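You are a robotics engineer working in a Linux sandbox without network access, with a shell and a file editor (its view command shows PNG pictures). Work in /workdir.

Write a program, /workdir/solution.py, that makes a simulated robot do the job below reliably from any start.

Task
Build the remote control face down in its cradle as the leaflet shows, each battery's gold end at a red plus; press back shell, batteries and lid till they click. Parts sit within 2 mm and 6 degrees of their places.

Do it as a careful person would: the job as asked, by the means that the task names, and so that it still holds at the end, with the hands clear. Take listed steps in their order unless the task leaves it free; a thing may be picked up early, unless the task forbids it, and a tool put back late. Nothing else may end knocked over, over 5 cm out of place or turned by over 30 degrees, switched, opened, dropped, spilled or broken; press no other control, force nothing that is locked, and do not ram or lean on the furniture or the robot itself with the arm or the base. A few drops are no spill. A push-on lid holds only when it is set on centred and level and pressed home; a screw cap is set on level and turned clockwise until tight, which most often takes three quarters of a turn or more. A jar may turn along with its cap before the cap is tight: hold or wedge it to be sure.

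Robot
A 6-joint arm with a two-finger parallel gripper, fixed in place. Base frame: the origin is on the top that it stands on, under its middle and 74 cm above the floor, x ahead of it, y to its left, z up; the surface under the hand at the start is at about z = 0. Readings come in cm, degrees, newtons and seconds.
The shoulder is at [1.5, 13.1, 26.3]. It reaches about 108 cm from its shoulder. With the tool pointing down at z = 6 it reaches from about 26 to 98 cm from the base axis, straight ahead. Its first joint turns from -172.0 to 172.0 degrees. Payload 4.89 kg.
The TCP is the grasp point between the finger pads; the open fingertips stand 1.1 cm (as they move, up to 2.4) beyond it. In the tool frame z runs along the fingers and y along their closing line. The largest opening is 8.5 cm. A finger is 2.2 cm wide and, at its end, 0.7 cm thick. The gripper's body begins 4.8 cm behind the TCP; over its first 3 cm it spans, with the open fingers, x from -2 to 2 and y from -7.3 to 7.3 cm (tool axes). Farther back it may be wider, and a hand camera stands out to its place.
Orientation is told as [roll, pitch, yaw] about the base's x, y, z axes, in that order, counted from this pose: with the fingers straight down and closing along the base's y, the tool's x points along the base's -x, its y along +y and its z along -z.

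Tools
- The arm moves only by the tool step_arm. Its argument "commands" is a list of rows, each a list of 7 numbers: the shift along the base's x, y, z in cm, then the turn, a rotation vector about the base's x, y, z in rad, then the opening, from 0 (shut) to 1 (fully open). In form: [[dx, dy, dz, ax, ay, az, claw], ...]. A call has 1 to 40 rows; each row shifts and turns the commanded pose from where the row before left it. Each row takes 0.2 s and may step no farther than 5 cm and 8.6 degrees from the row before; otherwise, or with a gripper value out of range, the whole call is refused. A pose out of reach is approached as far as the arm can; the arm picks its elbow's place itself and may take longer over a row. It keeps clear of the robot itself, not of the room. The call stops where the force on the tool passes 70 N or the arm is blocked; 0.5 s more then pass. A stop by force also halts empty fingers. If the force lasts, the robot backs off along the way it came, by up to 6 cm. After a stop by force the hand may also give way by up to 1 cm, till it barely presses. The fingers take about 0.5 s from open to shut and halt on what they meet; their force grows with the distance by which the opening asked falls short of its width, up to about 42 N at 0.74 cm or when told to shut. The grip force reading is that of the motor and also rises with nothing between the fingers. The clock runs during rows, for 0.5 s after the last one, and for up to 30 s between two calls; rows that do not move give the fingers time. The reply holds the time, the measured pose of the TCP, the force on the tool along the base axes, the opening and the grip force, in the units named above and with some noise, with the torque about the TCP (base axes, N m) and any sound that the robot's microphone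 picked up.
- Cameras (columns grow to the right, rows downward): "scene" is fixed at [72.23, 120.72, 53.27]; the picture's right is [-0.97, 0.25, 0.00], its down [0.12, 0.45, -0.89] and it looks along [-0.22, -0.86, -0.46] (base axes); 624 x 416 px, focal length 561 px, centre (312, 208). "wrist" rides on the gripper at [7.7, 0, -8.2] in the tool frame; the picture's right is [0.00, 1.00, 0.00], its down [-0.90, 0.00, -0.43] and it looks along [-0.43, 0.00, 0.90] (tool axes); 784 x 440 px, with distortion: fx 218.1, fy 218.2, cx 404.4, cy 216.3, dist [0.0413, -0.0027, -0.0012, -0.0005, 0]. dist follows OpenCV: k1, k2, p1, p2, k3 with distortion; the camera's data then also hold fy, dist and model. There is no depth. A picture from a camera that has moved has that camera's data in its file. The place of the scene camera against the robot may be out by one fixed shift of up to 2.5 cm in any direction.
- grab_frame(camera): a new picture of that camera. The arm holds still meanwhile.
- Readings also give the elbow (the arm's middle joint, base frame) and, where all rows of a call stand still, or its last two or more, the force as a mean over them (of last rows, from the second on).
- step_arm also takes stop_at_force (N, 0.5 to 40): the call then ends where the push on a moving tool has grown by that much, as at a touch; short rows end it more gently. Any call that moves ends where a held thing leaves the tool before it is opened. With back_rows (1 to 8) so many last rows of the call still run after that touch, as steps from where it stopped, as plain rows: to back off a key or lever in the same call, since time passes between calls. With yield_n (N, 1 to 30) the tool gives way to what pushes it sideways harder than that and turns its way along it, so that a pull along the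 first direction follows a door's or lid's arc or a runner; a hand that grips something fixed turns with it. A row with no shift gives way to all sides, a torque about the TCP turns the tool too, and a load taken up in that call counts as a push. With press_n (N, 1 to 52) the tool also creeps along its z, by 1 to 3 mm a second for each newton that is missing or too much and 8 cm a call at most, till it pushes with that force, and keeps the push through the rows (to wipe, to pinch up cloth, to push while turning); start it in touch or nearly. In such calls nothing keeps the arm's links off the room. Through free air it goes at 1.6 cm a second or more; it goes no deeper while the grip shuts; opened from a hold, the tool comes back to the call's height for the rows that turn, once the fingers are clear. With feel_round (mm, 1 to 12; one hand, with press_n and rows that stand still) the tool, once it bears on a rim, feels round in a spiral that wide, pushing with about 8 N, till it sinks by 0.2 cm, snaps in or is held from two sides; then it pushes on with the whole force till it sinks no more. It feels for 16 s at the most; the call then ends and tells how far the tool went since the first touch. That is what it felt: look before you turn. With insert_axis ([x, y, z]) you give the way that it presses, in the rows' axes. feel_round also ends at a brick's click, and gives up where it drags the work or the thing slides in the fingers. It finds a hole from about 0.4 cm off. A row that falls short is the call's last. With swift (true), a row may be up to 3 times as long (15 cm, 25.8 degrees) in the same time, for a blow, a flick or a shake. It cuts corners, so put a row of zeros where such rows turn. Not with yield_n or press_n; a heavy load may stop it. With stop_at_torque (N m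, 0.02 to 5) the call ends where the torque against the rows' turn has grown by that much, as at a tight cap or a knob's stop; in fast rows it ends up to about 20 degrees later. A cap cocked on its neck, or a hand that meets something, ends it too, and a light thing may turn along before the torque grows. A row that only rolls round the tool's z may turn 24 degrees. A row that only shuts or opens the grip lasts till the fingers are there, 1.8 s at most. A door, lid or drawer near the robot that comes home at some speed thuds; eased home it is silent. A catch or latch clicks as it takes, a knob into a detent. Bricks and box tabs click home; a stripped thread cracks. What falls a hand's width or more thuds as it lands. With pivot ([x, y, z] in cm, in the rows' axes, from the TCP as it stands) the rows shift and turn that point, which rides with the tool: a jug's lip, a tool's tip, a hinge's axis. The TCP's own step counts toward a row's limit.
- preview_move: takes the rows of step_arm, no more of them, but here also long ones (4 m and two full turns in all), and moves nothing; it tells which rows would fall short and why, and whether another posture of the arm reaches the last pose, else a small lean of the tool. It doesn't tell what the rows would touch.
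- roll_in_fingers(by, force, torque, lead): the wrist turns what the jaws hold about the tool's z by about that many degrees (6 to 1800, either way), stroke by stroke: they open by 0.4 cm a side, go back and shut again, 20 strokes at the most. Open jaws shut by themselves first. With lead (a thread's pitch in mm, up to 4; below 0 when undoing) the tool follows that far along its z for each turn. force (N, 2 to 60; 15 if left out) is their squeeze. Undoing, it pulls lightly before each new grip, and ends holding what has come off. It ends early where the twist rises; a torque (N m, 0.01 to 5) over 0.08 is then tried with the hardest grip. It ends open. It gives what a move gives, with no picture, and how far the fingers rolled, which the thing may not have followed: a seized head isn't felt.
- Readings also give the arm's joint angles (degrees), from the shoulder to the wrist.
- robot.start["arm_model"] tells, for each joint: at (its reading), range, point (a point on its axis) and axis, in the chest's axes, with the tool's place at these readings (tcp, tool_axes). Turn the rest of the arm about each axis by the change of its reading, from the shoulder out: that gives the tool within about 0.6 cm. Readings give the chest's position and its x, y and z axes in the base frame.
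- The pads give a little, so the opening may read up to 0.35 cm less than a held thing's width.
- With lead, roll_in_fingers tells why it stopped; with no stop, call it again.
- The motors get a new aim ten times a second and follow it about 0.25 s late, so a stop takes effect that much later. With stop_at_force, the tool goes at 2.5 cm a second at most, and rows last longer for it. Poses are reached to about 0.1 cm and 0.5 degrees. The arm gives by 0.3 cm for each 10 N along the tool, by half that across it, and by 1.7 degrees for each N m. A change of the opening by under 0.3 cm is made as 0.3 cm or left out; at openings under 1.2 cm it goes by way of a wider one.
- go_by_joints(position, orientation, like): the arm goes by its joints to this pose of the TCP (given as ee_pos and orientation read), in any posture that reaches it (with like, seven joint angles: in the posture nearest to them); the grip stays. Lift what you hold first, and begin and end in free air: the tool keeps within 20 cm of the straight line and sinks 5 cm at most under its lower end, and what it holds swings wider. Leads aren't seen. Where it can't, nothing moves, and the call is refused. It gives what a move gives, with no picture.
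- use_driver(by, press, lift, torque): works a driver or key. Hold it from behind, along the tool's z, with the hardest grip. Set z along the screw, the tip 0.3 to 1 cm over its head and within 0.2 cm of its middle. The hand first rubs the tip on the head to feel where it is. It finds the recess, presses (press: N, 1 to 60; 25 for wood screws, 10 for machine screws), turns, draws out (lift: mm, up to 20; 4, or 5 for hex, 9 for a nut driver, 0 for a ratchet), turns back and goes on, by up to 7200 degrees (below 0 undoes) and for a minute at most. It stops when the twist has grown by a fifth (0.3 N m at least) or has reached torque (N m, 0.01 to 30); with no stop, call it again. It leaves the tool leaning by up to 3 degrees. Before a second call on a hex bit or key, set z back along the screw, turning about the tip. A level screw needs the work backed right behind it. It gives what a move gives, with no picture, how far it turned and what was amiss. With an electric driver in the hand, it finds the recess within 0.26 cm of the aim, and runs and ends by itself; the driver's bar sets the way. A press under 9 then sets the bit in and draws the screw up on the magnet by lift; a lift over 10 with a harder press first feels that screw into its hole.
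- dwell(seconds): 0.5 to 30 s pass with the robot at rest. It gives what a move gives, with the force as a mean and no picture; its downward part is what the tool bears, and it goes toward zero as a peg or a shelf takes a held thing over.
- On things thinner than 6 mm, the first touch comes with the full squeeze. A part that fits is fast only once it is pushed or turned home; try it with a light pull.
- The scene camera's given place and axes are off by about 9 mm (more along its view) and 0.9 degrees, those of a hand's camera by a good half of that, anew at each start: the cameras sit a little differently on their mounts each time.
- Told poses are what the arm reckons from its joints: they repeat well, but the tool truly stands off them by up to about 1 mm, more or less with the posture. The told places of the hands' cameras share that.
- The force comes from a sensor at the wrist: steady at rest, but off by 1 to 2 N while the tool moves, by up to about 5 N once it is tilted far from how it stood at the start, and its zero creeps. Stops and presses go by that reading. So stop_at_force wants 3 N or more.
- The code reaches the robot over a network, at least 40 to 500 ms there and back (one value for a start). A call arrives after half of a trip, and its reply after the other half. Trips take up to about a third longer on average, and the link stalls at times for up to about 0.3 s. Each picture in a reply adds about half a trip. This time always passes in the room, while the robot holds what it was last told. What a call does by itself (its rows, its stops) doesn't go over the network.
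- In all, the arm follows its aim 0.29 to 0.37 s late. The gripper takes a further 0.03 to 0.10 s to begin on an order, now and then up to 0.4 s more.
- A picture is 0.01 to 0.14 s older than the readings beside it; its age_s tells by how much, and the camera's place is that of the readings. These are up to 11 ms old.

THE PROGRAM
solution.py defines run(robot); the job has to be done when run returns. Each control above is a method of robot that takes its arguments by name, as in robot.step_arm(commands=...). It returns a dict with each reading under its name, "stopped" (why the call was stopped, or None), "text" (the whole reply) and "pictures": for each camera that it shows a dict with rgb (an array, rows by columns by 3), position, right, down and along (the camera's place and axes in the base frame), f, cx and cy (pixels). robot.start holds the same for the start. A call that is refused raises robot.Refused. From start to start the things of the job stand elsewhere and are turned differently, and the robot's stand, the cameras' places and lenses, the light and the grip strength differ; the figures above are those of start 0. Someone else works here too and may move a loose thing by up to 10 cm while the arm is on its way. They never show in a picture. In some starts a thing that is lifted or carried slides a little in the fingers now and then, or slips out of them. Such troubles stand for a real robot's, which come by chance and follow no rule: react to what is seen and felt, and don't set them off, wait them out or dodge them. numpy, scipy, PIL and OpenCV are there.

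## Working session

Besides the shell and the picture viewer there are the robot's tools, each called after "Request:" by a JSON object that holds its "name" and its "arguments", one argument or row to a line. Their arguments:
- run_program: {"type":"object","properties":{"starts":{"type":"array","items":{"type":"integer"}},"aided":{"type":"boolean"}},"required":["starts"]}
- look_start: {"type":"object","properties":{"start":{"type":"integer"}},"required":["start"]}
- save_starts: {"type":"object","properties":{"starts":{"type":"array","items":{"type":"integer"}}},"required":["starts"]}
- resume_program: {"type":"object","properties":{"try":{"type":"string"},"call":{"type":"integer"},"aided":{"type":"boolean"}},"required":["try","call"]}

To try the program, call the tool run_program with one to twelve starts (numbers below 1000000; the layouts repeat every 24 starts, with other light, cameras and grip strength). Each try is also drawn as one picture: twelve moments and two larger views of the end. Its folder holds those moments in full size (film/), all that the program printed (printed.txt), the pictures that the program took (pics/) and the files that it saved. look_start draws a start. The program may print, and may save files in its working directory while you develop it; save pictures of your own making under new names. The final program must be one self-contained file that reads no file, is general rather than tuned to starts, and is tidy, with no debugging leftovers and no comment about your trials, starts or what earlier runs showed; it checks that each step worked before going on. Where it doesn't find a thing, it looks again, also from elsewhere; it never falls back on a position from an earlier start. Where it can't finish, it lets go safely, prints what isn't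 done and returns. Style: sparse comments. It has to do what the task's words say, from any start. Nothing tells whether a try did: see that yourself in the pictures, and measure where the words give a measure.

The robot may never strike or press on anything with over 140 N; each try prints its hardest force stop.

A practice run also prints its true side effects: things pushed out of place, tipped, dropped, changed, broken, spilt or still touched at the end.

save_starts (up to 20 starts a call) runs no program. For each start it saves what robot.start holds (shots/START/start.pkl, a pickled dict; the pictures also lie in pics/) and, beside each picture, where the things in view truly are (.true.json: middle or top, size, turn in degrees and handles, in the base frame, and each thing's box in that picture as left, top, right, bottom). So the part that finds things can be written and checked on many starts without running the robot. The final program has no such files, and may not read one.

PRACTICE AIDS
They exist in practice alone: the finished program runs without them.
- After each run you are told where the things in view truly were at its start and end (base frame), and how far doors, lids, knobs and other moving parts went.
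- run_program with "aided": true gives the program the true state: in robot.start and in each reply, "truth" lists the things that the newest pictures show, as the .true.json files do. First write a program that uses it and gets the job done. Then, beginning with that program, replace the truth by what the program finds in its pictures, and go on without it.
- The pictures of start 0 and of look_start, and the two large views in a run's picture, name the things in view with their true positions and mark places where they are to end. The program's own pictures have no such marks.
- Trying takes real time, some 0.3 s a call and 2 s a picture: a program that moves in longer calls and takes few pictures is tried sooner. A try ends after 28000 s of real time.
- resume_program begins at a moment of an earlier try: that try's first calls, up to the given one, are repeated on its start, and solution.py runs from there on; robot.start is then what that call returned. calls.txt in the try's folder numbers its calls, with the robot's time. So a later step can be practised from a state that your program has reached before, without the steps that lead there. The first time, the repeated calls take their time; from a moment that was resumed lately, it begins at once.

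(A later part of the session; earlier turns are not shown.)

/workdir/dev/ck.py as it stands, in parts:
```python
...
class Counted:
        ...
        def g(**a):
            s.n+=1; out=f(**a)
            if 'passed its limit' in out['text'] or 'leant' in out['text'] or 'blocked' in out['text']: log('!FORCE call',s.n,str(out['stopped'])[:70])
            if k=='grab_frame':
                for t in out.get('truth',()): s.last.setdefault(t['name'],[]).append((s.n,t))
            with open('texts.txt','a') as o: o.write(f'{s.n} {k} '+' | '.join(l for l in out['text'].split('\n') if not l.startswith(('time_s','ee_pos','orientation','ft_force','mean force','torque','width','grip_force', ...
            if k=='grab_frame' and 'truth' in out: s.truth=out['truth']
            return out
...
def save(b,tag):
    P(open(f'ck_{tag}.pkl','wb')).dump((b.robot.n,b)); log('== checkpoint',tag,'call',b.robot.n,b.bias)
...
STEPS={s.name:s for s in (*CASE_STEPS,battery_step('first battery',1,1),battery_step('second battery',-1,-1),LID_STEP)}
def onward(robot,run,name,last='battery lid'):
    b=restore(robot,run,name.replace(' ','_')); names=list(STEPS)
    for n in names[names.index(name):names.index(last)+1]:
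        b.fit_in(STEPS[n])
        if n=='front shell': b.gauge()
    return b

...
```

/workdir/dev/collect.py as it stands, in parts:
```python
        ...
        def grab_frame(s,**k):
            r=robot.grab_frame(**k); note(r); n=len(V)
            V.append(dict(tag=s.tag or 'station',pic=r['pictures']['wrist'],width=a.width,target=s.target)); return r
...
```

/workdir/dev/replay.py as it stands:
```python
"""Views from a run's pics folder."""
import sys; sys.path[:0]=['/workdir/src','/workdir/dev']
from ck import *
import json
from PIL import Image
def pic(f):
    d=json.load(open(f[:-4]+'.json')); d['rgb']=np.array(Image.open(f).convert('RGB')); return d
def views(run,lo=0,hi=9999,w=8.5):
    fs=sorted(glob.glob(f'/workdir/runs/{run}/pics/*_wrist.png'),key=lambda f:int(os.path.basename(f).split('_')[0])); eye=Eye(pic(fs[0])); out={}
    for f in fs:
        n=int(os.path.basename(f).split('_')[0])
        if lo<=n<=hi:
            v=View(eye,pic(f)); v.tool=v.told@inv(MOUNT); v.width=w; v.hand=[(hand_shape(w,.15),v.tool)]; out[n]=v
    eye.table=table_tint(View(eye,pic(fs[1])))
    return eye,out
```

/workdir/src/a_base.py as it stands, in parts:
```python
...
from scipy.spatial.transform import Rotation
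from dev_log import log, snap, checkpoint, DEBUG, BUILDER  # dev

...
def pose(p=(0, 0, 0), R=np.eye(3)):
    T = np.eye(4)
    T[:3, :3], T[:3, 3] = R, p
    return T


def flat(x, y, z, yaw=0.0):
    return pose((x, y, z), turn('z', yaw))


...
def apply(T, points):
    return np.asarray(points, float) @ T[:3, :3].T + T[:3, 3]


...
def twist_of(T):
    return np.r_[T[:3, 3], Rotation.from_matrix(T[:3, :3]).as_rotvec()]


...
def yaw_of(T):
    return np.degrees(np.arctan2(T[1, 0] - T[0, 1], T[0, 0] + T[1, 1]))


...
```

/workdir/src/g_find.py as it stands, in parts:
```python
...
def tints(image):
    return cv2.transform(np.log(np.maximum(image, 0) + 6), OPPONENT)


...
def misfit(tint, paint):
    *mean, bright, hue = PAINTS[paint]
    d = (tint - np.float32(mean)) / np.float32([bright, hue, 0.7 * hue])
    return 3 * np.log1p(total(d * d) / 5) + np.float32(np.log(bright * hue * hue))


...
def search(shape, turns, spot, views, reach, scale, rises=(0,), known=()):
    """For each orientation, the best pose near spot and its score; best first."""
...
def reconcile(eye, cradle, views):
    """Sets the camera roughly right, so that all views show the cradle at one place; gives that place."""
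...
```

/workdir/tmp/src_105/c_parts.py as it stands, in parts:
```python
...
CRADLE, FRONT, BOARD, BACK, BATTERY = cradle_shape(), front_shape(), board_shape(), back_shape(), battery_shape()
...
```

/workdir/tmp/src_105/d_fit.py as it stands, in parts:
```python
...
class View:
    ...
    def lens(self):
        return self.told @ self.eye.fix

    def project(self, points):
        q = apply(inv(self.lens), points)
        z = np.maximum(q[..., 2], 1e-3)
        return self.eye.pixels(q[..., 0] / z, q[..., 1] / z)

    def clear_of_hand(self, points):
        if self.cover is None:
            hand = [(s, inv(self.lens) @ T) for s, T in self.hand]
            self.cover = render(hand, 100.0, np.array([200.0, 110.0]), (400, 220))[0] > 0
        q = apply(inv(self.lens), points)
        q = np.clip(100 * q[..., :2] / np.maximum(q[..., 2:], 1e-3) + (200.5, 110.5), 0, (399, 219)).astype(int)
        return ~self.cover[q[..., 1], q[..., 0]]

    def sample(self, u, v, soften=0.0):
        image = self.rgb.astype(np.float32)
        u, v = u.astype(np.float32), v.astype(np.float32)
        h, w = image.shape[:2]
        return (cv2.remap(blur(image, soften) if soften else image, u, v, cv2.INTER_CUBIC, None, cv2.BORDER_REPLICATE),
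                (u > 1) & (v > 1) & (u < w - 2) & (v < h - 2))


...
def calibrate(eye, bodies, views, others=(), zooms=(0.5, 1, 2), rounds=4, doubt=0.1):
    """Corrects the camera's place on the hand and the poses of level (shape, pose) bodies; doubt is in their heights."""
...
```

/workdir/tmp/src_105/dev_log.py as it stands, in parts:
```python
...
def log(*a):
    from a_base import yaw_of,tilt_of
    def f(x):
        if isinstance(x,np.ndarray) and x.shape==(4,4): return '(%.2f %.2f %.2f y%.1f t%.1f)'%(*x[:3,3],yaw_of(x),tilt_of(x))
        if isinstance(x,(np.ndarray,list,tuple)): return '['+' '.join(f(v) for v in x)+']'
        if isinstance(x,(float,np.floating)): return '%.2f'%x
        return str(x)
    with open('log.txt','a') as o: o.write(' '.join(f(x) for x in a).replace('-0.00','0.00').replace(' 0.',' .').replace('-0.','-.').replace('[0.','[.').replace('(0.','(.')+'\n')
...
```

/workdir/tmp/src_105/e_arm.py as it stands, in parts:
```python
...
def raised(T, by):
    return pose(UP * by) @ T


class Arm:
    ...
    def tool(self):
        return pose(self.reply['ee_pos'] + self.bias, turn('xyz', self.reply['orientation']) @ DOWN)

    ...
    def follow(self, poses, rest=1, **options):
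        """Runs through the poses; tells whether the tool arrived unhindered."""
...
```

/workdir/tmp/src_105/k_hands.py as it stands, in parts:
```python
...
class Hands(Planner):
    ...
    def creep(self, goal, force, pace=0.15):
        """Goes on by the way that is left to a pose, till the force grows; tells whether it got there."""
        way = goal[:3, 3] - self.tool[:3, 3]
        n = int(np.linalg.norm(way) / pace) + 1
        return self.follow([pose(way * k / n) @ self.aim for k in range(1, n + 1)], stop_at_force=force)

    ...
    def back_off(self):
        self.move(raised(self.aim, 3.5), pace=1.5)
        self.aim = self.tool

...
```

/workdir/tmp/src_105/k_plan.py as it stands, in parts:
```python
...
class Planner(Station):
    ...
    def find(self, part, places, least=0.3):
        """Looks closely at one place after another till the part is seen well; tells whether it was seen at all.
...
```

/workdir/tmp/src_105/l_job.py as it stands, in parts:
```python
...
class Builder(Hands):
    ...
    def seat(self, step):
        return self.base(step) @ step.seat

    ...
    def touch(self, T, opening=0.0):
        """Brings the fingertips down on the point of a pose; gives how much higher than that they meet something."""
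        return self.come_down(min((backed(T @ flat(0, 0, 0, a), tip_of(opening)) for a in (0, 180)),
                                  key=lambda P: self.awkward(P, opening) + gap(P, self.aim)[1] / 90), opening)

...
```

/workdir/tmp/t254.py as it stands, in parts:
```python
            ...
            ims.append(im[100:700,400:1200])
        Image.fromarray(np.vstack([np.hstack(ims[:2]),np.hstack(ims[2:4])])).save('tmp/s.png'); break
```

```bash
cd /workdir; for r in 079_start163 092_start195 060_start114 073_start148 053_start89; do echo == $r; awk '/checkpoint back_shell/,0' runs/$r/log.txt | grep -E "^(checkpoint|== |put|sighted|touch|press|heard|!|AUDIT)" | cut -c1-260 | tr '\n' ';' | sed 's/checkpoint//g' | cut -c1-1500; echo; done; python3 - <<'E'
import glob,re,numpy as np
rows=[]
for f in sorted(glob.glob('runs/*/log.txt')):
    n=int(f.split('/')[1][:3])
    if n<69: continue
    t=open(f).read()
    m=re.search(r'== checkpoint back_shell(.*?)== checkpoint first',t,re.S)
    if not m: continue
    s=m.group(1); i=s.find('heard snap')
    if i<0: continue
    sg=re.findall(r'sighted \S+ \((\S+) (\S+) \S+ y(\S+)',s[:i]); tc=re.findall(r'touch (\S+)',s[:i]); p=re.search(r'press (\d+) (\S+) \[(\S+) (\S+) (\S+)\]',s[i:])
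    if sg and p: rows.append([*map(float,sg[-1]),float(tc[-1]),*map(float,p.groups())])
R=np.array(rows); np.set_printoptions(suppress=True,precision=2,linewidth=150); print(len(R)); print(np.percentile(R,[0,5,25,50,75,95,100],axis=0))
E
```

```text
== 079_start163
==  back_shell call 433;put (-.02 .03 .20 y0.2 t0.3) [.50 .60 1.90];sighted .78 (.01 .01 .00 y0.2 t0.0);touch .15;heard snap;press 32 .07 [-8.20 -.70 29.90];touch .15;touch -.28;!coax (-.02 .05 .00 y0.0 t0.0) -.01;sighted .74 (.03 .02 .00 y0.0 t0.0);touch .13;touch .12;==  first_battery call 503;put (.00 .02 1.23 y0.0 t0.1) [-.50 -1.00 .10];sighted .49 (.03 .15 .00 y-.1 t0.0);touch .48;heard snap;press 32 -.02 [-5.40 2.40 28.30];==  second_battery call 573;put (.03 .01 1.17 y-.4 t0.3) [-.30 -.40 1.40];sighted .57 (-.05 .06 .00 y1.4 t0.0);touch .50;heard snap;press 32 .00 [-5.10 1.30 30.80];==  battery_lid call 639;put (.01 -.02 .63 y-.0 t0.0) [.00 -1.10 .30];sighted .35 (.07 .08 .00 y-.0 t0.0);touch .18;heard snap;press 32 -.03 [-7.60 -1.20 29.00];AUDIT frame 0 -.1 z2.2 y1 t1 | display 0 -.1 z2.2 y1 t1 | rocker 0 0 z1.9 y0 t1 | key 0 0 z1.9 y1 t1 | mat 0 -.3 z1.6 y0 t1 | window 0 -.1 z2.6 y0 t1 | board .1 0 z2.9 y0 t1 | shell 0 0 z3.1 y0 t1 | lid .1 0 z3.9 y0 t1 | bat .8 .2 z3.1 y-179 | bat -.7 -.2 z3.1;

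== 092_start195
==  back_shell call 547;put (-.05 .02 .25 y-.1 t0.2) [-.20 1.00 1.00];sighted .77 (-.05 .07 .00 y-.1 t0.0);touch .14;heard snap;press 32 -.04 [-8.40 -.80 28.40];==  first_battery call 585;put (-.03 -.01 1.35 y-.2 t0.1) [-.10 .40 .40];sighted .57 (-.03 .29 .00 y-.8 t0.0);touch .45;heard snap;press 20 .00 [-2.20 1.50 17.90];==  second_battery call 626;put (.03 .02 1.15 y0.2 t0.4) [.10 -.10 .10];sighted .57 (.08 -.01 .00 y-.1 t0.0);touch .42;heard snap;press 20 -.01 [-4.00 1.70 19.00];==  battery_lid call 665;put (.02 .00 .56 y-.0 t0.2) [-.40 .70 .10];sighted .25 (.01 .16 .00 y-1.7 t0.0);touch .17;heard snap;press 32 .03 [-7.20 -1.40 29.30];AUDIT frame 0 -.1 z2.0 y0 t0 | display 0 -.1 z2.1 y0 t0 | rocker -.1 -.1 z1.8 y0 t0 | key 0 0 z1.8 y-180 t0 | mat -.1 -.1 z1.8 y0 t0 | window -.1 -.1 z2.4 y0 t0 | board 0 -.1 z2.7 y0 t0 | shell 0 0 z3.0 y0 t0 | lid 0 0 z3.9 y-2 t0 | bat -.7 -.2 z3.1 y-179 | ba;

== 060_start114
==  back_shell call 434;put (-.02 .02 .21 y0.1 t0.2) [.20 -.10 .20];sighted .79 (-.03 .04 .00 y0.1 t0.0);touch .10;press 15 -.05;press 30 -.08;heard snap;press 42 -.19;touch .00;==  first_battery call 483;put (.01 -.01 1.19 y-.3 t0.2) [.80 .50 -.30];sighted .59 (-.01 .19 .00 y-.0 t0.0);touch .44;heard snap;press 15 -.44;touch .03;==  second_battery call 529;put (-.04 .02 1.11 y-.2 t0.1) [-.40 -.10 .90];sighted .58 (.15 .33 .00 y-.0 t0.0);touch .53;heard snap;press 15 -.47;touch .09;==  battery_lid call 572;put (-.01 .01 .53 y0.0 t0.1) [-.50 -.10 .70];sighted .34 (.06 .17 .00 y-.2 t0.0);touch -.21;!coax (.09 .16 .00 y-.2 t0.0) -.02;sighted .26 (.04 .07 .00 y-1.1 t0.0);touch .17;press 15 -.07;heard snap;press 30 -.20;touch .07;AUDIT frame 0 -.1 z2.1 y0 t0 | display 0 -.1 z2.2 y-1 t0 | rocker .1 0 z1.9 y-180 t0 | key 0 0 z1.9 y0 t0 | mat 0 .3 z1.6 y0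 t0 | window 0 -.1 z2.5 y-1 t0 | board 0 -.1 z2.8 y0 t0 | shell 0 0 z3.1 y0 t0 | lid 0 0 z3.9 y0 t0 | bat .7 .1 z3.2 y1 | bat -.7 -.2 z3;

== 073_start148
==  back_shell call 449;!INJECT .41;!TROUBLE the back shell has slipped out;!stuck .42;put (.10 .03 .32 y0.4 t0.3) [.30 1.70 .30];sighted .73 (.08 -.02 .00 y0.2 t0.0);touch .28;touch .27;touch -.16;!coax (.09 .03 .00 y-.0 t0.0) -.02;sighted .73 (.08 .00 .00 y-.2 t0.0);touch .25;heard snap;press 32 .09 [-8.40 2.30 29.00];touch .16;==  first_battery call 545;!INJECT .90;!TROUBLE the first battery has slipped out;put (.02 .02 1.33 y0.0 t0.1) [-.20 .90 -.60];sighted .57 (-.10 .16 .00 y0.4 t0.0);touch .48;heard snap;press 32 .02 [-8.10 2.00 31.00];==  second_battery call 617;put (.00 .02 1.35 y0.4 t0.4) [.00 .70 -.70];sighted .55 (.12 .26 .00 y-.0 t0.0);touch .59;touch .54;touch -.17;!coax (.06 .13 .00 y0.3 t0.0) -.14;sighted .61 (.08 .08 .00 y-1.0 t0.0);touch .42;heard snap;press 32 .05 [-6.00 2.20 29.70];touch .12;==  battery_lid call 687;put (-.03 .00 .59 y-.2 t0.0) [.10 1.00 -.30];sighted .24 (.04 .00 .00 y2.5 t0.0);touch .29;touch .31;touch -.18;!coax (.05 -.05 .00 y2.9 t0.0) -.07;sighted .30 (-.02 .00 .00 y0.4 t0.0);touch .23;heard snap;press 32 .02 [-8.80 -1.50 29.20];AUDIT frame 0 -.1 z2.2 y0 t1 | display 0 -.1 z2.2 y-1 t1 | rocker .1 0 z1.9 y179 t1 | key 0 0 z1.9 y-180 t1 | mat 0 -.3 z1.6 y0 t1 | window 0 -.1 z2.6 y0 t1 | board .1 0 z2.9 y0 t1 | shell 0 0 z3.1 y0 t1 | lid 0 0 z3.9 y0 t1 | bat -.7 -.2 z3.1 y-180 | bat .8 .;

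== 053_start89
==  back_shell call 514;!stuck .43;put (-.07 -.12 .23 y-.3 t0.5) [-.40 -2.50 .60];sighted .74 (-.05 -.11 .00 y-.2 t0.0);touch .27;touch .27;touch -.17;!coax (-.05 -.08 .00 y-.2 t0.0) -.02;sighted .73 (.04 -.09 .00 y-.3 t0.0);touch .29;touch .27;touch -.14;!coax (.04 -.06 .00 y-.3 t0.0) .00;sighted .73 (.01 -.11 .00 y-.2 t0.0);touch .29;touch .28;touch -.17;!coax (-.01 -.07 .00 y-.2 t0.0) .02;sighted .73 (.03 -.11 .00 y-.2 t0.0);touch .24;press 15 -.02;press 30 -.07;heard snap;press 42 -.18;touch .14;==  first_battery call 635;put (-.02 -.06 1.15 y-.1 t0.4) [.00 -1.20 1.90];sighted .42 (.09 .22 .00 y-1.9 t0.0);touch .47;heard snap;press 15 -.41;touch .12;==  second_battery call 688;put (-.02 .04 1.16 y-.0 t0.2) [.20 -.70 .60];sighted .57 (-.04 .19 .00 y-2.2 t0.0);touch .47;heard snap;press 15 -.41;touch .10;==  battery_lid call 738;put (-.03 -.01 .52 y0.1 t0.3) [-1.20 1.30 4.80];sighted .28 (-.01 .03 .00 y-1.0 t0.0);touch .20;press 15 -.11;heard snap;press 30 -.19;touch .10;AUDIT frame 0 -.1 z2.2 y0 t1 | display .1 -.1 z2.2 y0 t1 | rocker 0 0 z1.9 y-180 t1 | key 0 0 z1.9 y179 t1 | mat 0 -.3 z1.6 y0 t1 | window 0 -.1 z2.6 y0 t1 | board 0 -.1 z2.9 y0 t1 | shell 0 0 z3.1 y0 t1 | lid 0 0 z3.9 y1 t1 | bat -.7 -.2 z3.1 y-179 | bat .7 .;

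104
[[ -0.06  -0.11  -0.8    0.07  32.    -0.14 -14.5   -6.4   27.5 ]
 [ -0.05  -0.07  -0.6    0.09  32.    -0.13 -12.79  -4.4   28.1 ]
 [ -0.02  -0.03  -0.1    0.11  32.    -0.09 -10.57  -2.82  29.  ]
 [  0.     0.     0.     0.13  32.    -0.07  -8.4   -1.9   30.1 ]
 [  0.02   0.02   0.2    0.14  44.    -0.06  -7.47  -0.28  42.92]
 [  0.09   0.06   0.3    0.16  44.    -0.03  -5.54   4.98  44.6 ]
 [  0.13   0.08   0.6    0.25  44.     0.09  -3.7    8.9   45.5 ]]
```

```bash
cd /workdir; cat > solution.py <<'E'
import sys; sys.path[:0]=['/workdir/src','/workdir/dev']
from ck import *
def run(robot):
    b=onward(robot,'102_start239','back shell','back shell')
    st=STEPS['back shell']; top=b.seat(st)@st.tops[0]; R=b.seat(st)[:3,:3]
    def state():
        T={t['name']:t for t in b.reply['truth']}; return [(n[:5],T[n]['centre'],T[n]['tilt']) for n in ('front shell','key mat') if n in T]
    b.reply=dict(b.reply,truth=b.robot.grab_frame(camera='scene')['truth']); log('state',state())
    b.touch(top); A=b.aim; z0=b.tool[2,3]
    def check(tag):
        b.follow([raised(A,.8)]*2); b.creep(raised(A,-.3),3,.12); h=b.tool[2,3]-z0; log(tag,'h',h,state(),FF); return h>.08
    for kind in ('y','x','hit'):
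        for k in range(12):
            FF=[]
            for j in range(3):
                b.follow([raised(A,.5)]*2)
                if kind=='hit':
                    b.follow([raised(A,-1.2)]*3,rest=0); FF.append(b.reply['ft_force'][2])
                else:
                    d=R[:,1 if kind=='y' else 0]*.6*(-1)**j
                    b.follow([A]*2); b.follow([b.aim]*3,rest=0,press_n=30); B=b.tool
                    b.follow([pose(d)@b.aim,pose(-d)@b.aim,pose(d)@b.aim,pose(d)@b.aim],rest=0,press_n=30); FF.append(R.T@b.reply['ft_force'])
                b.aim=b.tool
            FF=FF[-1:]
            if check(kind): log('SUNK'); b.back_off(); return
    b.back_off()
E
```

```text
(no output)
```

Request:
{"name": "resume_program", "arguments": {
  "try": "102_start239",
  "call": 422,
  "aided": true
}}

```text
start 239: the program ran to its end; ended at 1390 s after 479 calls; force stops 12, the hardest at 87 N; side effects: none; picture: runs/106_start239/film.png
truly, at the start (base frame, cm): front shell middle [44.5, 28.9, 0.6], turned 99.0 degrees; display frame middle [79.0, 33.3, 1.7], turned -147.0 degrees; display middle [74.6, 39.4, 1.7], turned -142.0 degrees; key mat middle [42.6, 20.3, 0.8], turned -160.0 degrees; temperature rocker middle [85.5, 28.4, 0.4], turned -65.0 degrees; power key middle [66.6, 35.0, 1.2], turned -52.0 degrees; infrared window middle [43.6, -8.6, 0.6], turned -55.0 degrees; circuit board middle [53.5, 10.1, 2.1], turned -138.0 degrees; back shell middle [88.2, 47.0, 0.8], turned -3.0 degrees; black battery middle [34.1, 15.5, 0.5], turned -102.0 degrees; black battery middle [44.0, 5.8, 1.3], turned -38.0 degrees; battery lid middle [48.2, 1.0, 1.7], turned -136.0 degrees
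truly, at the end (base frame, cm): front shell middle [59.4, 19.9, 2.2], turned -135.0 degrees; back shell middle [59.4, 19.9, 3.0], turned -135.0 degrees; black battery middle [34.1, 15.5, 0.5], turned -102.0 degrees; black battery middle [44.0, 5.8, 1.3], turned -38.0 degrees; battery lid middle [48.2, 1.0, 1.7], turned -136.0 degrees; parts board middle [47.7, 8.6, 0.8], turned -136.0 degrees; parts board middle [71.5, 34.7, 0.8], turned -144.0 degrees; remote control leaflet middle [82.5, 3.6, 13.3], turned -143.0 degrees; clogged filter middle [32.8, -5.2, 0.8], turned -45.0 degrees
```

```bash
cd /workdir; tail -40 runs/106_start239/log.txt | cut -c1-170 | awk 'NR<8 || NR%3==0'
```

```text
y h -.02 [[front [59.30 19.80 2.20] 0]] [[.31 -9.26 31.80]]
y h -.02 [[front [59.30 19.80 2.20] 0]] [[.53 -9.33 32.20]]
y h -.02 [[front [59.30 19.80 2.20] 0]] [[.67 -9.33 31.80]]
y h -.01 [[front [59.30 19.80 2.20] 0]] [[.73 -10.81 32.80]]
x h -.01 [[front [59.30 19.80 2.20] 0]] [[-4.18 -1.60 25.10]]
x h -.02 [[front [59.30 19.80 2.20] 0]] [[-4.68 -2.24 25.50]]
x h -.01 [[front [59.30 19.80 2.20] 0]] [[-4.46 -2.59 25.60]]
x h .00 [[front [59.30 19.80 2.20] 0]] [[-6.30 -2.72 25.30]]
x h .00 [[front [59.30 19.90 2.20] 0]] [[-6.07 2.30 26.70]]
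x h .00 [[front [59.30 19.80 2.20] 0]] [[-4.67 -.40 24.70]]
hit h .00 [[front [59.40 19.90 2.20] 0]] [6.90]
!FORCE call 826 stopped in row 3: the force on the tool passed its limit at 84 N (the 
hit h .01 [[front [59.40 19.90 2.20] 0]] [8.00]
!FORCE call 850 stopped in row 3: the force on the tool passed its limit at 87 N (the 
hit h .00 [[front [59.40 19.90 2.20] 0]] [8.10]
!FORCE call 874 stopped in row 3: the force on the tool passed its limit at 85 N (the 
hit h -.01 [[front [59.40 19.90 2.20] 0]] [8.60]
!FORCE call 898 stopped in row 3: the force on the tool passed its limit at 87 N (the 
```

```bash
cd /workdir; python3 dev/build.py; cp solution.py tmp/solution_107.py; rm -rf tmp/src_107; cp -r src tmp/src_107; sed -n 36,64p src/h_station.py
```

```text
2047 lines; longest 128
                self.cradle = flat(*(A[:2, 3] + B[:2, 3]) / 2, 0, yaw)
                self.trays = [flat(*T[:2, 3], 0, yaw + wrap(2 * (yaw_of(T) - yaw)) / 2) for T in (A, B)]
                self.leaflets = leaflet_feet(views, self.cradle[:3, 3], yaw)
                if any((np.abs((inv(self.cradle) @ L)[:2, 3] - (0, 18)) < (24, 11)).all() for L in self.leaflets):
                    return views
        raise Trouble('the parts boards and the leaflet are not to be seen')

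    def measure_fixtures(self, height):
        """Fits cradle, boards and camera to views from close by; tells whether the outcome is sound."""
        middle, yaw = apply(self.cradle, (0, 0, 1.2)), yaw_of(self.cradle)
        self.eye.fix = np.eye(4)
        views = [self.look_at(middle, yaw + 90, 3, 0, height)]
        score, cradle = search(CRADLE, spins(2, yaw, 80), middle, views, 7, 4)[0]
        if score < 0.15:
            return False
        middle, yaw, shapes = apply(cradle, (0, 0, 1.2)), yaw_of(cradle), (CRADLE, *TRAYS)
        views += [self.look_at(middle, yaw + spin, back, 0, z)
                  for spin, back, z in ((0, 1, 16), (0, 10, 12), (180, 10, 12), (180, 1, 16))]
        poses = [reconcile(self.eye, cradle, views)]
        poses += [search(s, spins(1, yaw_of(T), 14), apply(T, s.middle), views[:1], 4.5, 4)[0][1]
                  for s, T in zip(TRAYS, self.trays)]
        for zooms, doubt in (((0.12, 0.2, 0.3), 1e-4), ((0.4, 0.8), 0.1)):
            poses = calibrate(self.eye, list(zip(shapes, poses)), views, zooms=zooms, doubt=doubt)
        if any(abs(T[2, 3]) > 0.55 or likeness(s, T, views[:1], []) < 0.2 for s, T in zip(shapes, poses)):
            log('!station', [T[2, 3] for T in poses])  # dev
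            return False
        (self.cradle, *self.trays), self.close_views = poses, views
        return True
```

Request:
{"name": "run_program", "arguments": {
  "starts": [254,264,265,266,267,268,269,270,271,272,273,274]
}}

```text
start 254: the program ran to its end; ended at 1176 s after 666 calls; force stops 0; side effects: none; picture: runs/107_start254/film.png
truly, at the start (base frame, cm): front shell middle [61.3, 25.6, 2.1], turned -29.0 degrees; display frame middle [78.8, 31.5, 1.7], turned -138.0 degrees; display middle [73.5, 36.8, 1.7], turned -133.0 degrees; key mat middle [36.4, 17.9, 0.9], turned -159.0 degrees; temperature rocker middle [48.7, 31.7, 0.4], turned 33.0 degrees; power key middle [64.4, 53.6, 0.4], turned 83.0 degrees; infrared window middle [28.8, 16.9, 0.6], turned -3.0 degrees; circuit board middle [50.5, 10.8, 2.1], turned -141.0 degrees; back shell middle [85.3, 44.0, 0.8], turned -135.0 degrees; black battery middle [46.3, 9.8, 1.3], turned -178.0 degrees; black battery middle [46.4, -10.1, 0.5], turned 49.0 degrees; battery lid middle [44.7, 2.1, 1.7], turned -139.0 degrees; parts board middle [44.7, 9.7, 0.8], turned -139.0 degrees; remote control leaflet middle [79.7, 0.1, 13.3], turned -145.0 degrees; clogged filter middle [32.8, -5.2, 0.8], turned -45.0 degrees; parts board middle [71.2, 31.7, 0.8], turned -135.0 degrees
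truly, at the end (base frame, cm): front shell middle [59.4, 19.8, 2.2], turned -135.0 degrees; back shell middle [59.4, 19.8, 3.0], turned -135.0 degrees; battery lid middle [56.2, 23.0, 3.7], turned -135.0 degrees; parts board middle [71.2, 31.7, 0.8], turned -135.0 degrees; parts board middle [44.7, 9.7, 0.8], turned -139.0 degrees; remote control leaflet middle [79.7, 0.1, 13.3], turned -145.0 degrees; clogged filter middle [32.8, -5.2, 0.8], turned -45.0 degrees
The remote control is built.

start 264: the program ran to its end; ended at 1069 s after 618 calls; force stops 0; side effects: none; picture: runs/107_start264/film.png
truly, at the start (base frame, cm): front shell middle [54.9, 52.3, 0.6], turned 115.0 degrees; display frame middle [75.5, 41.1, 1.7], turned -138.0 degrees; display middle [70.2, 46.4, 1.7], turned -133.0 degrees; key mat middle [49.6, -0.7, 0.4], turned -86.0 degrees; temperature rocker middle [45.6, 42.7, 0.4], turned -23.0 degrees; power key middle [86.7, 50.7, 0.4], turned 141.0 degrees; infrared window middle [29.1, 20.0, 0.6], turned 19.0 degrees; circuit board middle [50.6, 15.6, 2.1], turned -144.0 degrees; back shell middle [74.5, 57.9, 0.8], turned -119.0 degrees; black battery middle [40.7, 15.6, 1.5], turned 28.0 degrees; black battery middle [34.6, 29.8, 0.5], turned 65.0 degrees; battery lid middle [44.3, 7.2, 1.7], turned -142.0 degrees; parts board middle [44.7, 14.8, 0.8], turned -142.0 degrees; clogged filter middle [29.3, 5.4, 0.8], turned -45.0 degrees; black thumb nut middle [19.4, -2.4, 5.0], turned -135.0 degrees; remote control leaflet middle [76.6, 12.1, 13.3], turned -129.0 degrees
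truly, at the end (base frame, cm): front shell middle [55.8, 30.5, 2.2], turned -135.0 degrees; back shell middle [55.8, 30.5, 3.0], turned -135.0 degrees; battery lid middle [52.6, 33.7, 3.7], turned -135.0 degrees; parts board middle [68.0, 41.3, 0.8], turned -135.0 degrees; parts board middle [44.7, 14.8, 0.8], turned -142.0 degrees; remote control leaflet middle [76.6, 12.1, 13.3], turned -129.0 degrees; clogged filter middle [29.3, 5.4, 0.8], turned -45.0 degrees
The remote control is built.

start 265: the program ran to its end; ended at 1016 s after 627 calls; force stops 0; side effects: none; picture: runs/107_start265/film.png
truly, at the start (base frame, cm): front shell middle [79.0, -22.9, 1.2], turned 162.0 degrees; display frame middle [73.2, -22.5, 1.7], turned 173.0 degrees; display middle [73.8, -15.0, 1.7], turned 178.0 degrees; key mat middle [23.9, -22.4, 0.9], turned 14.0 degrees; temperature rocker middle [49.7, -5.6, 0.4], turned -84.0 degrees; power key middle [54.6, 2.7, 0.4], turned -95.0 degrees; infrared window middle [58.3, -1.3, 0.6], turned -159.0 degrees; circuit board middle [38.8, -17.5, 2.1], turned -170.0 degrees; back shell middle [92.0, -10.8, 0.8], turned 171.0 degrees; black battery middle [30.2, -15.3, 1.5], turned -168.0 degrees; black battery middle [24.5, -32.4, 0.5], turned -178.0 degrees; battery lid middle [29.5, -22.4, 1.7], turned -168.0 degrees; parts board middle [68.4, -16.6, 0.8], turned 176.0 degrees; parts board middle [33.1, -15.6, 0.8], turned -168.0 degrees
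truly, at the end (base frame, cm): front shell middle [51.0, -17.9, 2.2], turned -180.0 degrees; back shell middle [51.0, -17.9, 3.0], turned -180.0 degrees; battery lid middle [51.0, -13.4, 3.7], turned -180.0 degrees; parts board middle [68.4, -16.6, 0.8], turned 176.0 degrees; parts board middle [33.2, -15.6, 0.8], turned -168.0 degrees; remote control leaflet middle [52.1, -47.7, 13.3], turned 175.0 degrees; clogged filter middle [14.5, -16.9, 0.8], turned -90.0 degrees
The remote control is built.

start 266: the program ran to its end; ended at 1228 s after 621 calls; force stops 1, the hardest at 70 N; side effects: none; picture: runs/107_start266/film.png
truly, at the start (base frame, cm): front shell middle [64.6, 31.0, 2.0], turned 64.0 degrees; display frame middle [75.9, 25.7, 1.7], turned -142.0 degrees; display middle [71.0, 31.3, 1.8], turned -137.0 degrees; key mat middle [47.7, 36.6, 0.4], turned -173.0 degrees; temperature rocker middle [56.9, 23.9, 0.9], turned 124.0 degrees; power key middle [65.9, 25.9, 1.2], turned 57.0 degrees; infrared window middle [41.9, 23.8, 0.6], turned 24.0 degrees; circuit board middle [51.0, 2.7, 2.1], turned -140.0 degrees; back shell middle [78.5, 42.9, 0.8], turned 58.0 degrees; black battery middle [30.8, 13.1, 0.5], turned -132.0 degrees; black battery middle [34.3, 3.1, 1.3], turned -103.0 degrees; battery lid middle [45.3, -6.2, 1.7], turned -138.0 degrees
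truly, at the end (base frame, cm): front shell middle [55.8, 16.3, 2.2], turned -135.0 degrees; back shell middle [55.8, 16.3, 3.0], turned -135.0 degrees; battery lid middle [52.7, 19.5, 3.7], turned -136.0 degrees; parts board middle [68.4, 26.4, 0.8], turned -139.0 degrees; parts board middle [45.1, 1.4, 0.8], turned -138.0 degrees; remote control leaflet middle [69.0, -10.1, 13.3], turned -144.0 degrees; clogged filter middle [29.3, -8.8, 0.8], turned -45.0 degrees
The remote control is built.

start 267: the program ran to its end; ended at 1214 s after 634 calls; force stops 0; side effects: none; picture: runs/107_start267/film.png
truly, at the start (base frame, cm): front shell middle [83.5, 38.6, 2.0], turned -136.0 degrees; display frame middle [79.5, 33.0, 1.7], turned -136.0 degrees; display middle [74.0, 38.1, 1.7], turned -131.0 degrees; key mat middle [51.2, 37.8, 0.4], turned -136.0 degrees; temperature rocker middle [59.3, 46.6, 0.4], turned 153.0 degrees; power key middle [78.7, 21.4, 0.4], turned 42.0 degrees; infrared window middle [44.1, 27.5, 0.6], turned 62.0 degrees; circuit board middle [52.3, 5.9, 2.1], turned -132.0 degrees; back shell middle [90.0, 44.2, 0.8], turned -44.0 degrees; black battery middle [31.0, 17.3, 0.5], turned 98.0 degrees; black battery middle [38.4, 0.9, 1.4], turned -118.0 degrees; battery lid middle [47.9, -3.7, 1.7], turned -130.0 degrees
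truly, at the end (base frame, cm): front shell middle [59.4, 19.9, 2.2], turned -135.0 degrees; back shell middle [59.4, 19.9, 3.0], turned -135.0 degrees; battery lid middle [56.2, 23.0, 3.7], turned -135.0 degrees; parts board middle [71.9, 32.9, 0.8], turned -133.0 degrees; parts board middle [46.7, 3.8, 0.8], turned -130.0 degrees; remote control leaflet middle [80.9, 1.3, 13.3], turned -126.0 degrees; clogged filter middle [32.8, -5.2, 0.8], turned -45.0 degrees
The remote control is built.

start 268: the program ran to its end; ended at 973 s after 597 calls; force stops 0; side effects: none; picture: runs/107_start268/film.png
truly, at the start (base frame, cm): front shell middle [47.6, 42.9, 1.1], turned 127.0 degrees; display frame middle [78.8, 31.5, 1.7], turned -138.0 degrees; display middle [73.5, 36.8, 1.7], turned -133.0 degrees; key mat middle [43.7, 35.2, 0.4], turned -121.0 degrees; temperature rocker middle [67.1, 24.2, 1.2], turned 33.0 degrees; power key middle [68.3, 43.7, 0.8], turned -105.0 degrees; infrared window middle [35.8, 17.0, 0.6], turned -83.0 degrees; circuit board middle [53.5, 9.0, 2.1], turned -138.0 degrees; back shell middle [86.9, 46.8, 0.8], turned -89.0 degrees; black battery middle [38.6, 23.2, 0.5], turned 82.0 degrees; black battery middle [31.1, 25.8, 0.5], turned 171.0 degrees; battery lid middle [48.1, -0.1, 1.7], turned -136.0 degrees
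truly, at the end (base frame, cm): front shell middle [59.3, 19.9, 2.2], turned -135.0 degrees; back shell middle [59.3, 19.9, 3.0], turned -135.0 degrees; battery lid middle [56.2, 23.0, 3.7], turned -135.0 degrees; parts board middle [71.2, 31.8, 0.8], turned -135.0 degrees; parts board middle [47.7, 7.6, 0.8], turned -136.0 degrees; remote control leaflet middle [84.4, 6.7, 13.3], turned -120.0 degrees; clogged filter middle [32.8, -5.2, 0.8], turned -45.0 degrees
The remote control is built.

start 269: the program ran to its end; ended at 1048 s after 601 calls; force stops 0; side effects: none; picture: runs/107_start269/film.png
truly, at the start (base frame, cm): front shell middle [43.3, 48.5, 1.0], turned -142.0 degrees; display frame middle [67.3, 41.9, 1.7], turned -134.0 degrees; display middle [61.7, 46.9, 1.7], turned -129.0 degrees; key mat middle [39.8, 32.0, 0.4], turned 144.0 degrees; temperature rocker middle [83.7, 28.3, 0.4], turned 107.0 degrees; power key middle [68.6, 18.2, 0.4], turned 165.0 degrees; infrared window middle [35.3, 22.3, 0.6], turned -11.0 degrees; circuit board middle [52.9, 10.5, 2.1], turned -125.0 degrees; back shell middle [87.7, 43.7, 0.8], turned -91.0 degrees; black battery middle [38.9, 10.6, 1.3], turned 126.0 degrees; black battery middle [32.7, 31.6, 0.5], turned -130.0 degrees; battery lid middle [49.7, 0.5, 1.7], turned -123.0 degrees; parts board middle [47.6, 7.8, 0.8], turned -123.0 degrees; clogged filter middle [29.3, -1.7, 0.8], turned -45.0 degrees; remote control leaflet middle [74.2, -0.3, 13.3], turned -137.0 degrees; black thumb nut middle [19.4, -9.5, 5.0], turned -135.0 degrees
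truly, at the end (base frame, cm): front shell middle [55.9, 23.4, 2.2], turned -135.0 degrees; back shell middle [55.9, 23.4, 3.0], turned -135.0 degrees; battery lid middle [52.7, 26.6, 3.7], turned -135.0 degrees; parts board middle [59.8, 41.6, 0.8], turned -131.0 degrees; parts board middle [47.6, 7.8, 0.8], turned -123.0 degrees; remote control leaflet middle [74.2, -0.3, 13.3], turned -137.0 degrees; clogged filter middle [29.3, -1.7, 0.8], turned -45.0 degrees
The remote control is built.

start 270: the program ran to its end; ended at 856 s after 545 calls; force stops 0; side effects: none; picture: runs/107_start270/film.png
truly, at the start (base frame, cm): front shell middle [79.4, 51.9, 2.2], turned -159.0 degrees; display frame middle [75.2, 35.1, 1.7], turned -138.0 degrees; display middle [69.9, 40.4, 1.7], turned -133.0 degrees; key mat middle [23.4, 26.1, 0.4], turned 71.0 degrees; temperature rocker middle [51.6, 38.9, 0.4], turned -84.0 degrees; power key middle [54.2, 54.2, 0.4], turned 20.0 degrees; infrared window middle [39.1, 30.4, 0.6], turned -89.0 degrees; circuit board middle [49.7, 13.0, 2.1], turned -137.0 degrees; back shell middle [84.7, 45.8, 0.8], turned -126.0 degrees; black battery middle [39.2, 8.9, 1.3], turned 141.0 degrees; black battery middle [35.3, 1.0, 0.5], turned -124.0 degrees; battery lid middle [44.5, 3.9, 1.7], turned -135.0 degrees; parts board middle [43.9, 11.5, 0.8], turned -135.0 degrees
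truly, at the end (base frame, cm): front shell middle [55.8, 23.4, 2.2], turned -135.0 degrees; back shell middle [55.8, 23.4, 3.0], turned -135.0 degrees; battery lid middle [52.6, 26.6, 3.7], turned -135.0 degrees; parts board middle [67.7, 35.3, 0.8], turned -135.0 degrees; parts board middle [43.9, 11.5, 0.8], turned -135.0 degrees; remote control leaflet middle [64.2, -2.5, 13.3], turned -127.0 degrees; clogged filter middle [29.3, -1.7, 0.8], turned -45.0 degrees
The remote control is built.

start 271: the program ran to its end; ended at 1386 s after 749 calls; force stops 0; side effects: none; picture: runs/107_start271/film.png
truly, at the start (base frame, cm): front shell middle [57.3, 24.2, 2.2], turned 127.0 degrees; display frame middle [71.7, 31.5, 1.7], turned -138.0 degrees; display middle [66.4, 36.8, 1.7], turned -133.0 degrees; key mat middle [30.4, 23.7, 0.4], turned -46.0 degrees; temperature rocker middle [43.6, 36.5, 0.4], turned -42.0 degrees; power key middle [45.3, 44.0, 0.4], turned -99.0 degrees; infrared window middle [46.8, -0.8, 0.6], turned 45.0 degrees; circuit board middle [46.1, 9.5, 2.1], turned -137.0 degrees; back shell middle [84.2, 43.9, 0.8], turned -55.0 degrees; black battery middle [36.3, 12.1, 1.3], turned -61.0 degrees; black battery middle [37.6, -8.9, 0.5], turned -38.0 degrees; battery lid middle [40.9, 0.4, 1.7], turned -135.0 degrees; remote control leaflet middle [63.7, -3.6, 13.3], turned -140.0 degrees; parts board middle [40.4, 8.0, 0.8], turned -135.0 degrees; clogged filter middle [25.7, -5.2, 0.8], turned -45.0 degrees; black thumb nut middle [15.8, -13.0, 5.0], turned -135.0 degrees
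truly, at the end (base frame, cm): front shell middle [52.3, 19.9, 2.2], turned -135.0 degrees; back shell middle [52.3, 19.9, 3.0], turned -135.0 degrees; battery lid middle [49.1, 23.0, 3.7], turned -135.0 degrees; parts board middle [64.1, 31.7, 0.8], turned -135.0 degrees; parts board middle [40.4, 8.0, 0.8], turned -135.0 degrees; remote control leaflet middle [63.7, -3.6, 13.3], turned -140.0 degrees; clogged filter middle [25.7, -5.2, 0.8], turned -45.0 degrees
The remote control is built.

start 272: the program ran to its end; ended at 1070 s after 657 calls; force stops 0; side effects: none; picture: runs/107_start272/film.png
truly, at the start (base frame, cm): front shell middle [81.3, 43.3, 2.2], turned -111.0 degrees; display frame middle [71.3, 38.3, 1.7], turned -133.0 degrees; display middle [65.5, 43.2, 1.7], turned -128.0 degrees; key mat middle [28.8, 25.9, 0.4], turned 121.0 degrees; temperature rocker middle [43.4, 37.5, 0.4], turned 75.0 degrees; power key middle [56.9, 31.8, 1.2], turned 51.0 degrees; infrared window middle [33.9, 1.7, 0.6], turned 86.0 degrees; circuit board middle [44.6, 18.4, 2.1], turned -136.0 degrees; back shell middle [80.1, 48.5, 0.8], turned -150.0 degrees; black battery middle [36.2, 15.5, 1.5], turned -134.0 degrees; black battery middle [17.2, 21.7, 0.5], turned 91.0 degrees; battery lid middle [39.5, 9.2, 1.7], turned -134.0 degrees; parts board middle [38.9, 16.8, 0.8], turned -134.0 degrees; parts board middle [63.7, 37.9, 0.8], turned -130.0 degrees; remote control leaflet middle [63.9, 0.0, 13.3], turned -128.0 degrees; clogged filter middle [25.7, 1.8, 0.8], turned -45.0 degrees
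truly, at the end (base frame, cm): front shell middle [52.3, 26.9, 2.2], turned -135.0 degrees; back shell middle [52.3, 26.9, 3.0], turned -135.0 degrees; battery lid middle [49.1, 30.1, 3.7], turned -135.0 degrees; parts board middle [63.7, 37.9, 0.8], turned -130.0 degrees; parts board middle [38.9, 16.8, 0.8], turned -134.0 degrees; remote control leaflet middle [63.9, 0.0, 13.3], turned -128.0 degrees; clogged filter middle [25.7, 1.8, 0.8], turned -45.0 degrees
The remote control is built.

start 273: the program ran to its end; ended at 1100 s after 586 calls; force stops 0; side effects: none; picture: runs/107_start273/film.png
truly, at the start (base frame, cm): front shell middle [52.2, 42.3, 1.5], turned -116.0 degrees; display frame middle [72.2, 36.6, 1.7], turned -143.0 degrees; display middle [67.4, 42.3, 1.7], turned -138.0 degrees; key mat middle [36.3, 30.9, 0.4], turned -28.0 degrees; temperature rocker middle [64.5, 5.3, 0.4], turned 159.0 degrees; power key middle [52.9, 37.4, 1.2], turned 89.0 degrees; infrared window middle [34.3, 1.9, 0.6], turned 111.0 degrees; circuit board middle [53.2, 9.5, 2.1], turned -137.0 degrees; back shell middle [82.2, 50.7, 0.8], turned 44.0 degrees; black battery middle [57.2, -1.3, 0.5], turned 103.0 degrees; black battery middle [41.6, -5.7, 0.5], turned -115.0 degrees; battery lid middle [48.0, 0.3, 1.7], turned -135.0 degrees; black thumb nut middle [22.9, -13.0, 5.0], turned -135.0 degrees; clogged filter middle [32.8, -5.2, 0.8], turned -45.0 degrees; filter cassette leaflet middle [37.7, -41.9, 13.3], turned -135.0 degrees; grille middle [15.8, -20.1, 3.9], turned -135.0 degrees
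truly, at the end (base frame, cm): front shell middle [59.4, 19.9, 2.2], turned -135.0 degrees; back shell middle [59.4, 19.9, 3.0], turned -135.0 degrees; battery lid middle [56.2, 23.0, 3.7], turned -135.0 degrees; parts board middle [64.7, 37.5, 0.8], turned -140.0 degrees; parts board middle [47.4, 8.0, 0.8], turned -135.0 degrees; remote control leaflet middle [81.7, 1.3, 13.3], turned -138.0 degrees; clogged filter middle [32.8, -5.2, 0.8], turned -45.0 degrees
The remote control is built.

start 274: the program ran to its end; ended at 902 s after 554 calls; force stops 1, the hardest at 70 N; side effects: none; picture: runs/107_start274/film.png
truly, at the start (base frame, cm): front shell middle [71.3, 51.1, 2.2], turned 154.0 degrees; display frame middle [70.8, 31.8, 1.7], turned -147.0 degrees; display middle [66.4, 37.9, 1.7], turned -142.0 degrees; key mat middle [36.1, 15.1, 1.2], turned -17.0 degrees; temperature rocker middle [62.4, 14.1, 0.4], turned -49.0 degrees; power key middle [62.3, 31.7, 1.2], turned -57.0 degrees; infrared window middle [30.6, 22.2, 0.6], turned -174.0 degrees; circuit board middle [46.1, 9.5, 2.1], turned -137.0 degrees; back shell middle [75.4, 48.5, 0.8], turned -115.0 degrees; black battery middle [37.7, 6.7, 1.5], turned -135.0 degrees; black battery middle [54.8, -11.4, 0.5], turned 85.0 degrees; battery lid middle [40.9, 0.3, 1.7], turned -135.0 degrees; remote control leaflet middle [78.4, 7.3, 13.3], turned -133.0 degrees; parts board middle [40.4, 8.0, 0.8], turned -135.0 degrees; parts board middle [63.3, 33.2, 0.8], turned -144.0 degrees
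truly, at the end (base frame, cm): front shell middle [52.3, 19.9, 2.2], turned -135.0 degrees; back shell middle [52.3, 19.9, 3.0], turned -135.0 degrees; battery lid middle [49.1, 23.0, 3.7], turned -134.0 degrees; parts board middle [40.4, 8.0, 0.8], turned -135.0 degrees; parts board middle [63.3, 33.2, 0.8], turned -144.0 degrees; remote control leaflet middle [78.4, 7.3, 13.3], turned -133.0 degrees; clogged filter middle [25.7, -5.2, 0.8], turned -45.0 degrees
The remote control is built.
```

```bash
cd /workdir; export OMP_NUM_THREADS=1 OPENBLAS_NUM_THREADS=1; cat > dev/inside.py <<'E'
"""inside.py RUN start:x,y,yaw ... -> tmp/s.png: the inside before the board, the board, the batteries."""
import sys; sys.path[:0]=['/workdir/dev']
from replay import *
run=sys.argv[1]; tiles=[]; K=20
for arg in sys.argv[2:]:
    S,p=arg.split(':'); x,y,yaw=map(float,p.split(','))
    eye,V=views(f'{run}_start{S}'); C=flat(x,y,0,yaw); ks=list(V)
    st=[k for k in ks[1:] if V[k].told[2,3]<30][:5]; vs=[V[k] for k in st]
    c=reconcile(eye,C,vs); calibrate(eye,[(CRADLE,flat(*c[:2,3],0,yaw_of(c)))],vs,zooms=(.3,.6),doubt=1e-4)
    F=C@flat(0,0,1.6)
    def crop(v,z,y0=-8.75,y1=8.75,k=K):
        gx,gy=np.meshgrid(np.arange(-3.25*K,3.25*K)/k,np.arange(y1*k,y0*k,-1)/k); pts=apply(F,np.dstack([gx,gy,0*gx+z]))
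        im,ok=v.sample(*v.project(pts)); return im*ok[...,None],(ok&v.clear_of_hand(pts)).mean()
    near=[k for k in ks if np.linalg.norm(V[k].lens[:2,3]-F[:2,3])<22 and V[k].lens[2,3]<26]
    def frac(k,z,paint,y0,y1):
        im,ok=crop(V[k],z,y0,y1); t=tints(im)-eye.table
        return (np.argmin([misfit(t,p) for p in (paint,'white','black','slate','table','wood','grey')],0)==0).mean(),ok
    green={k:frac(k,.78,'green',-3,6) for k in near}; gs=[k for k in near if green[k][0]>.3 and green[k][1]>.5]
    gold={k:frac(k,1.2,'gold',-7,-2) for k in near if k>gs[-1]}
    def merit(k,z,y0,y1): return crop(V[k],z,y0,y1)[1]**3/np.linalg.norm(V[k].lens[:3,3]-apply(F,(0,(y0+y1)/2,0)))**.5*(V[k].lens[2,3]/np.linalg.norm(V[k].lens[:3,3]-apply(F,(0,(y0+y1)/2,0))))
    first=[k for k in near if green[k][0]>.1 and k>near[8]][0]
    ruby=[k for k in near if k<first][-7:]
    a=max(ruby[-4:],key=lambda k:merit(k,.5,-3,8.7)); b=max(gs,key=lambda k:merit(k,.78,-4,8.7))
    def both(k):
        im,ok=crop(V[k],1.2,-7,-2); t=tints(im)-eye.table; g=np.argmin([misfit(t,p) for p in ('gold','white','black','slate','table','grey','red')],0)==0
        return min(g[:,38:65].mean(),g[:,65:92].mean())*ok
    d=max(gold,key=both)
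    bay=crop(V[d],1.2,-8.85,-.1,40)[0]
    t=np.clip(np.hstack([crop(V[a],.45)[0],crop(V[b],.78)[0],bay[:350]]),0,255).astype(np.uint8).copy()
    cv2.putText(t,S,(3,345),0,.6,(255,0,255),2); tiles.append(t); print(S,a,b,d,twist_of(eye.fix)[:3].round(1),flush=True)
while len(tiles)%4: tiles.append(0*tiles[0])
Image.fromarray(np.vstack([np.hstack(tiles[i:i+4]) for i in range(0,len(tiles),4)])).save('tmp/s.png')
E
python3 dev/inside.py 107 254:59.4,19.8,-135 264:55.8,30.5,-135 265:51,-17.9,180 266:55.8,16.3,-135 267:59.4,19.9,-135 268:59.3,19.9,-135 269:55.9,23.4,-135 270:55.8,23.4,-135 271:52.3,19.9,-135 272:52.3,26.9,-135 273:59.4,19.9,-135 274:52.3,19.9,-135
```

```text
254 497 521 667 [0.7 0.9 1. ]
264 436 465 611 [-1.1  0.3 -0.2]
265 437 467 626 [-0.4 -0.1 -0.4]
266 435 467 625 [-0.8  0.5  0. ]
267 468 487 628 [ 0.3 -0.1  0.3]
268 440 461 594 [ 0.4  0.3 -0.2]
269 435 455 601 [-0.   0.6  0. ]
270 389 414 538 [ 0.   0.2 -0. ]
271 517 543 751 [0.3 0.1 0.7]
272 454 485 661 [0.2 0.2 0.3]
273 433 457 585 [ 0.4  0.5 -0.3]
274 404 430 548 [ 0.3 -0.3 -1.3]
```

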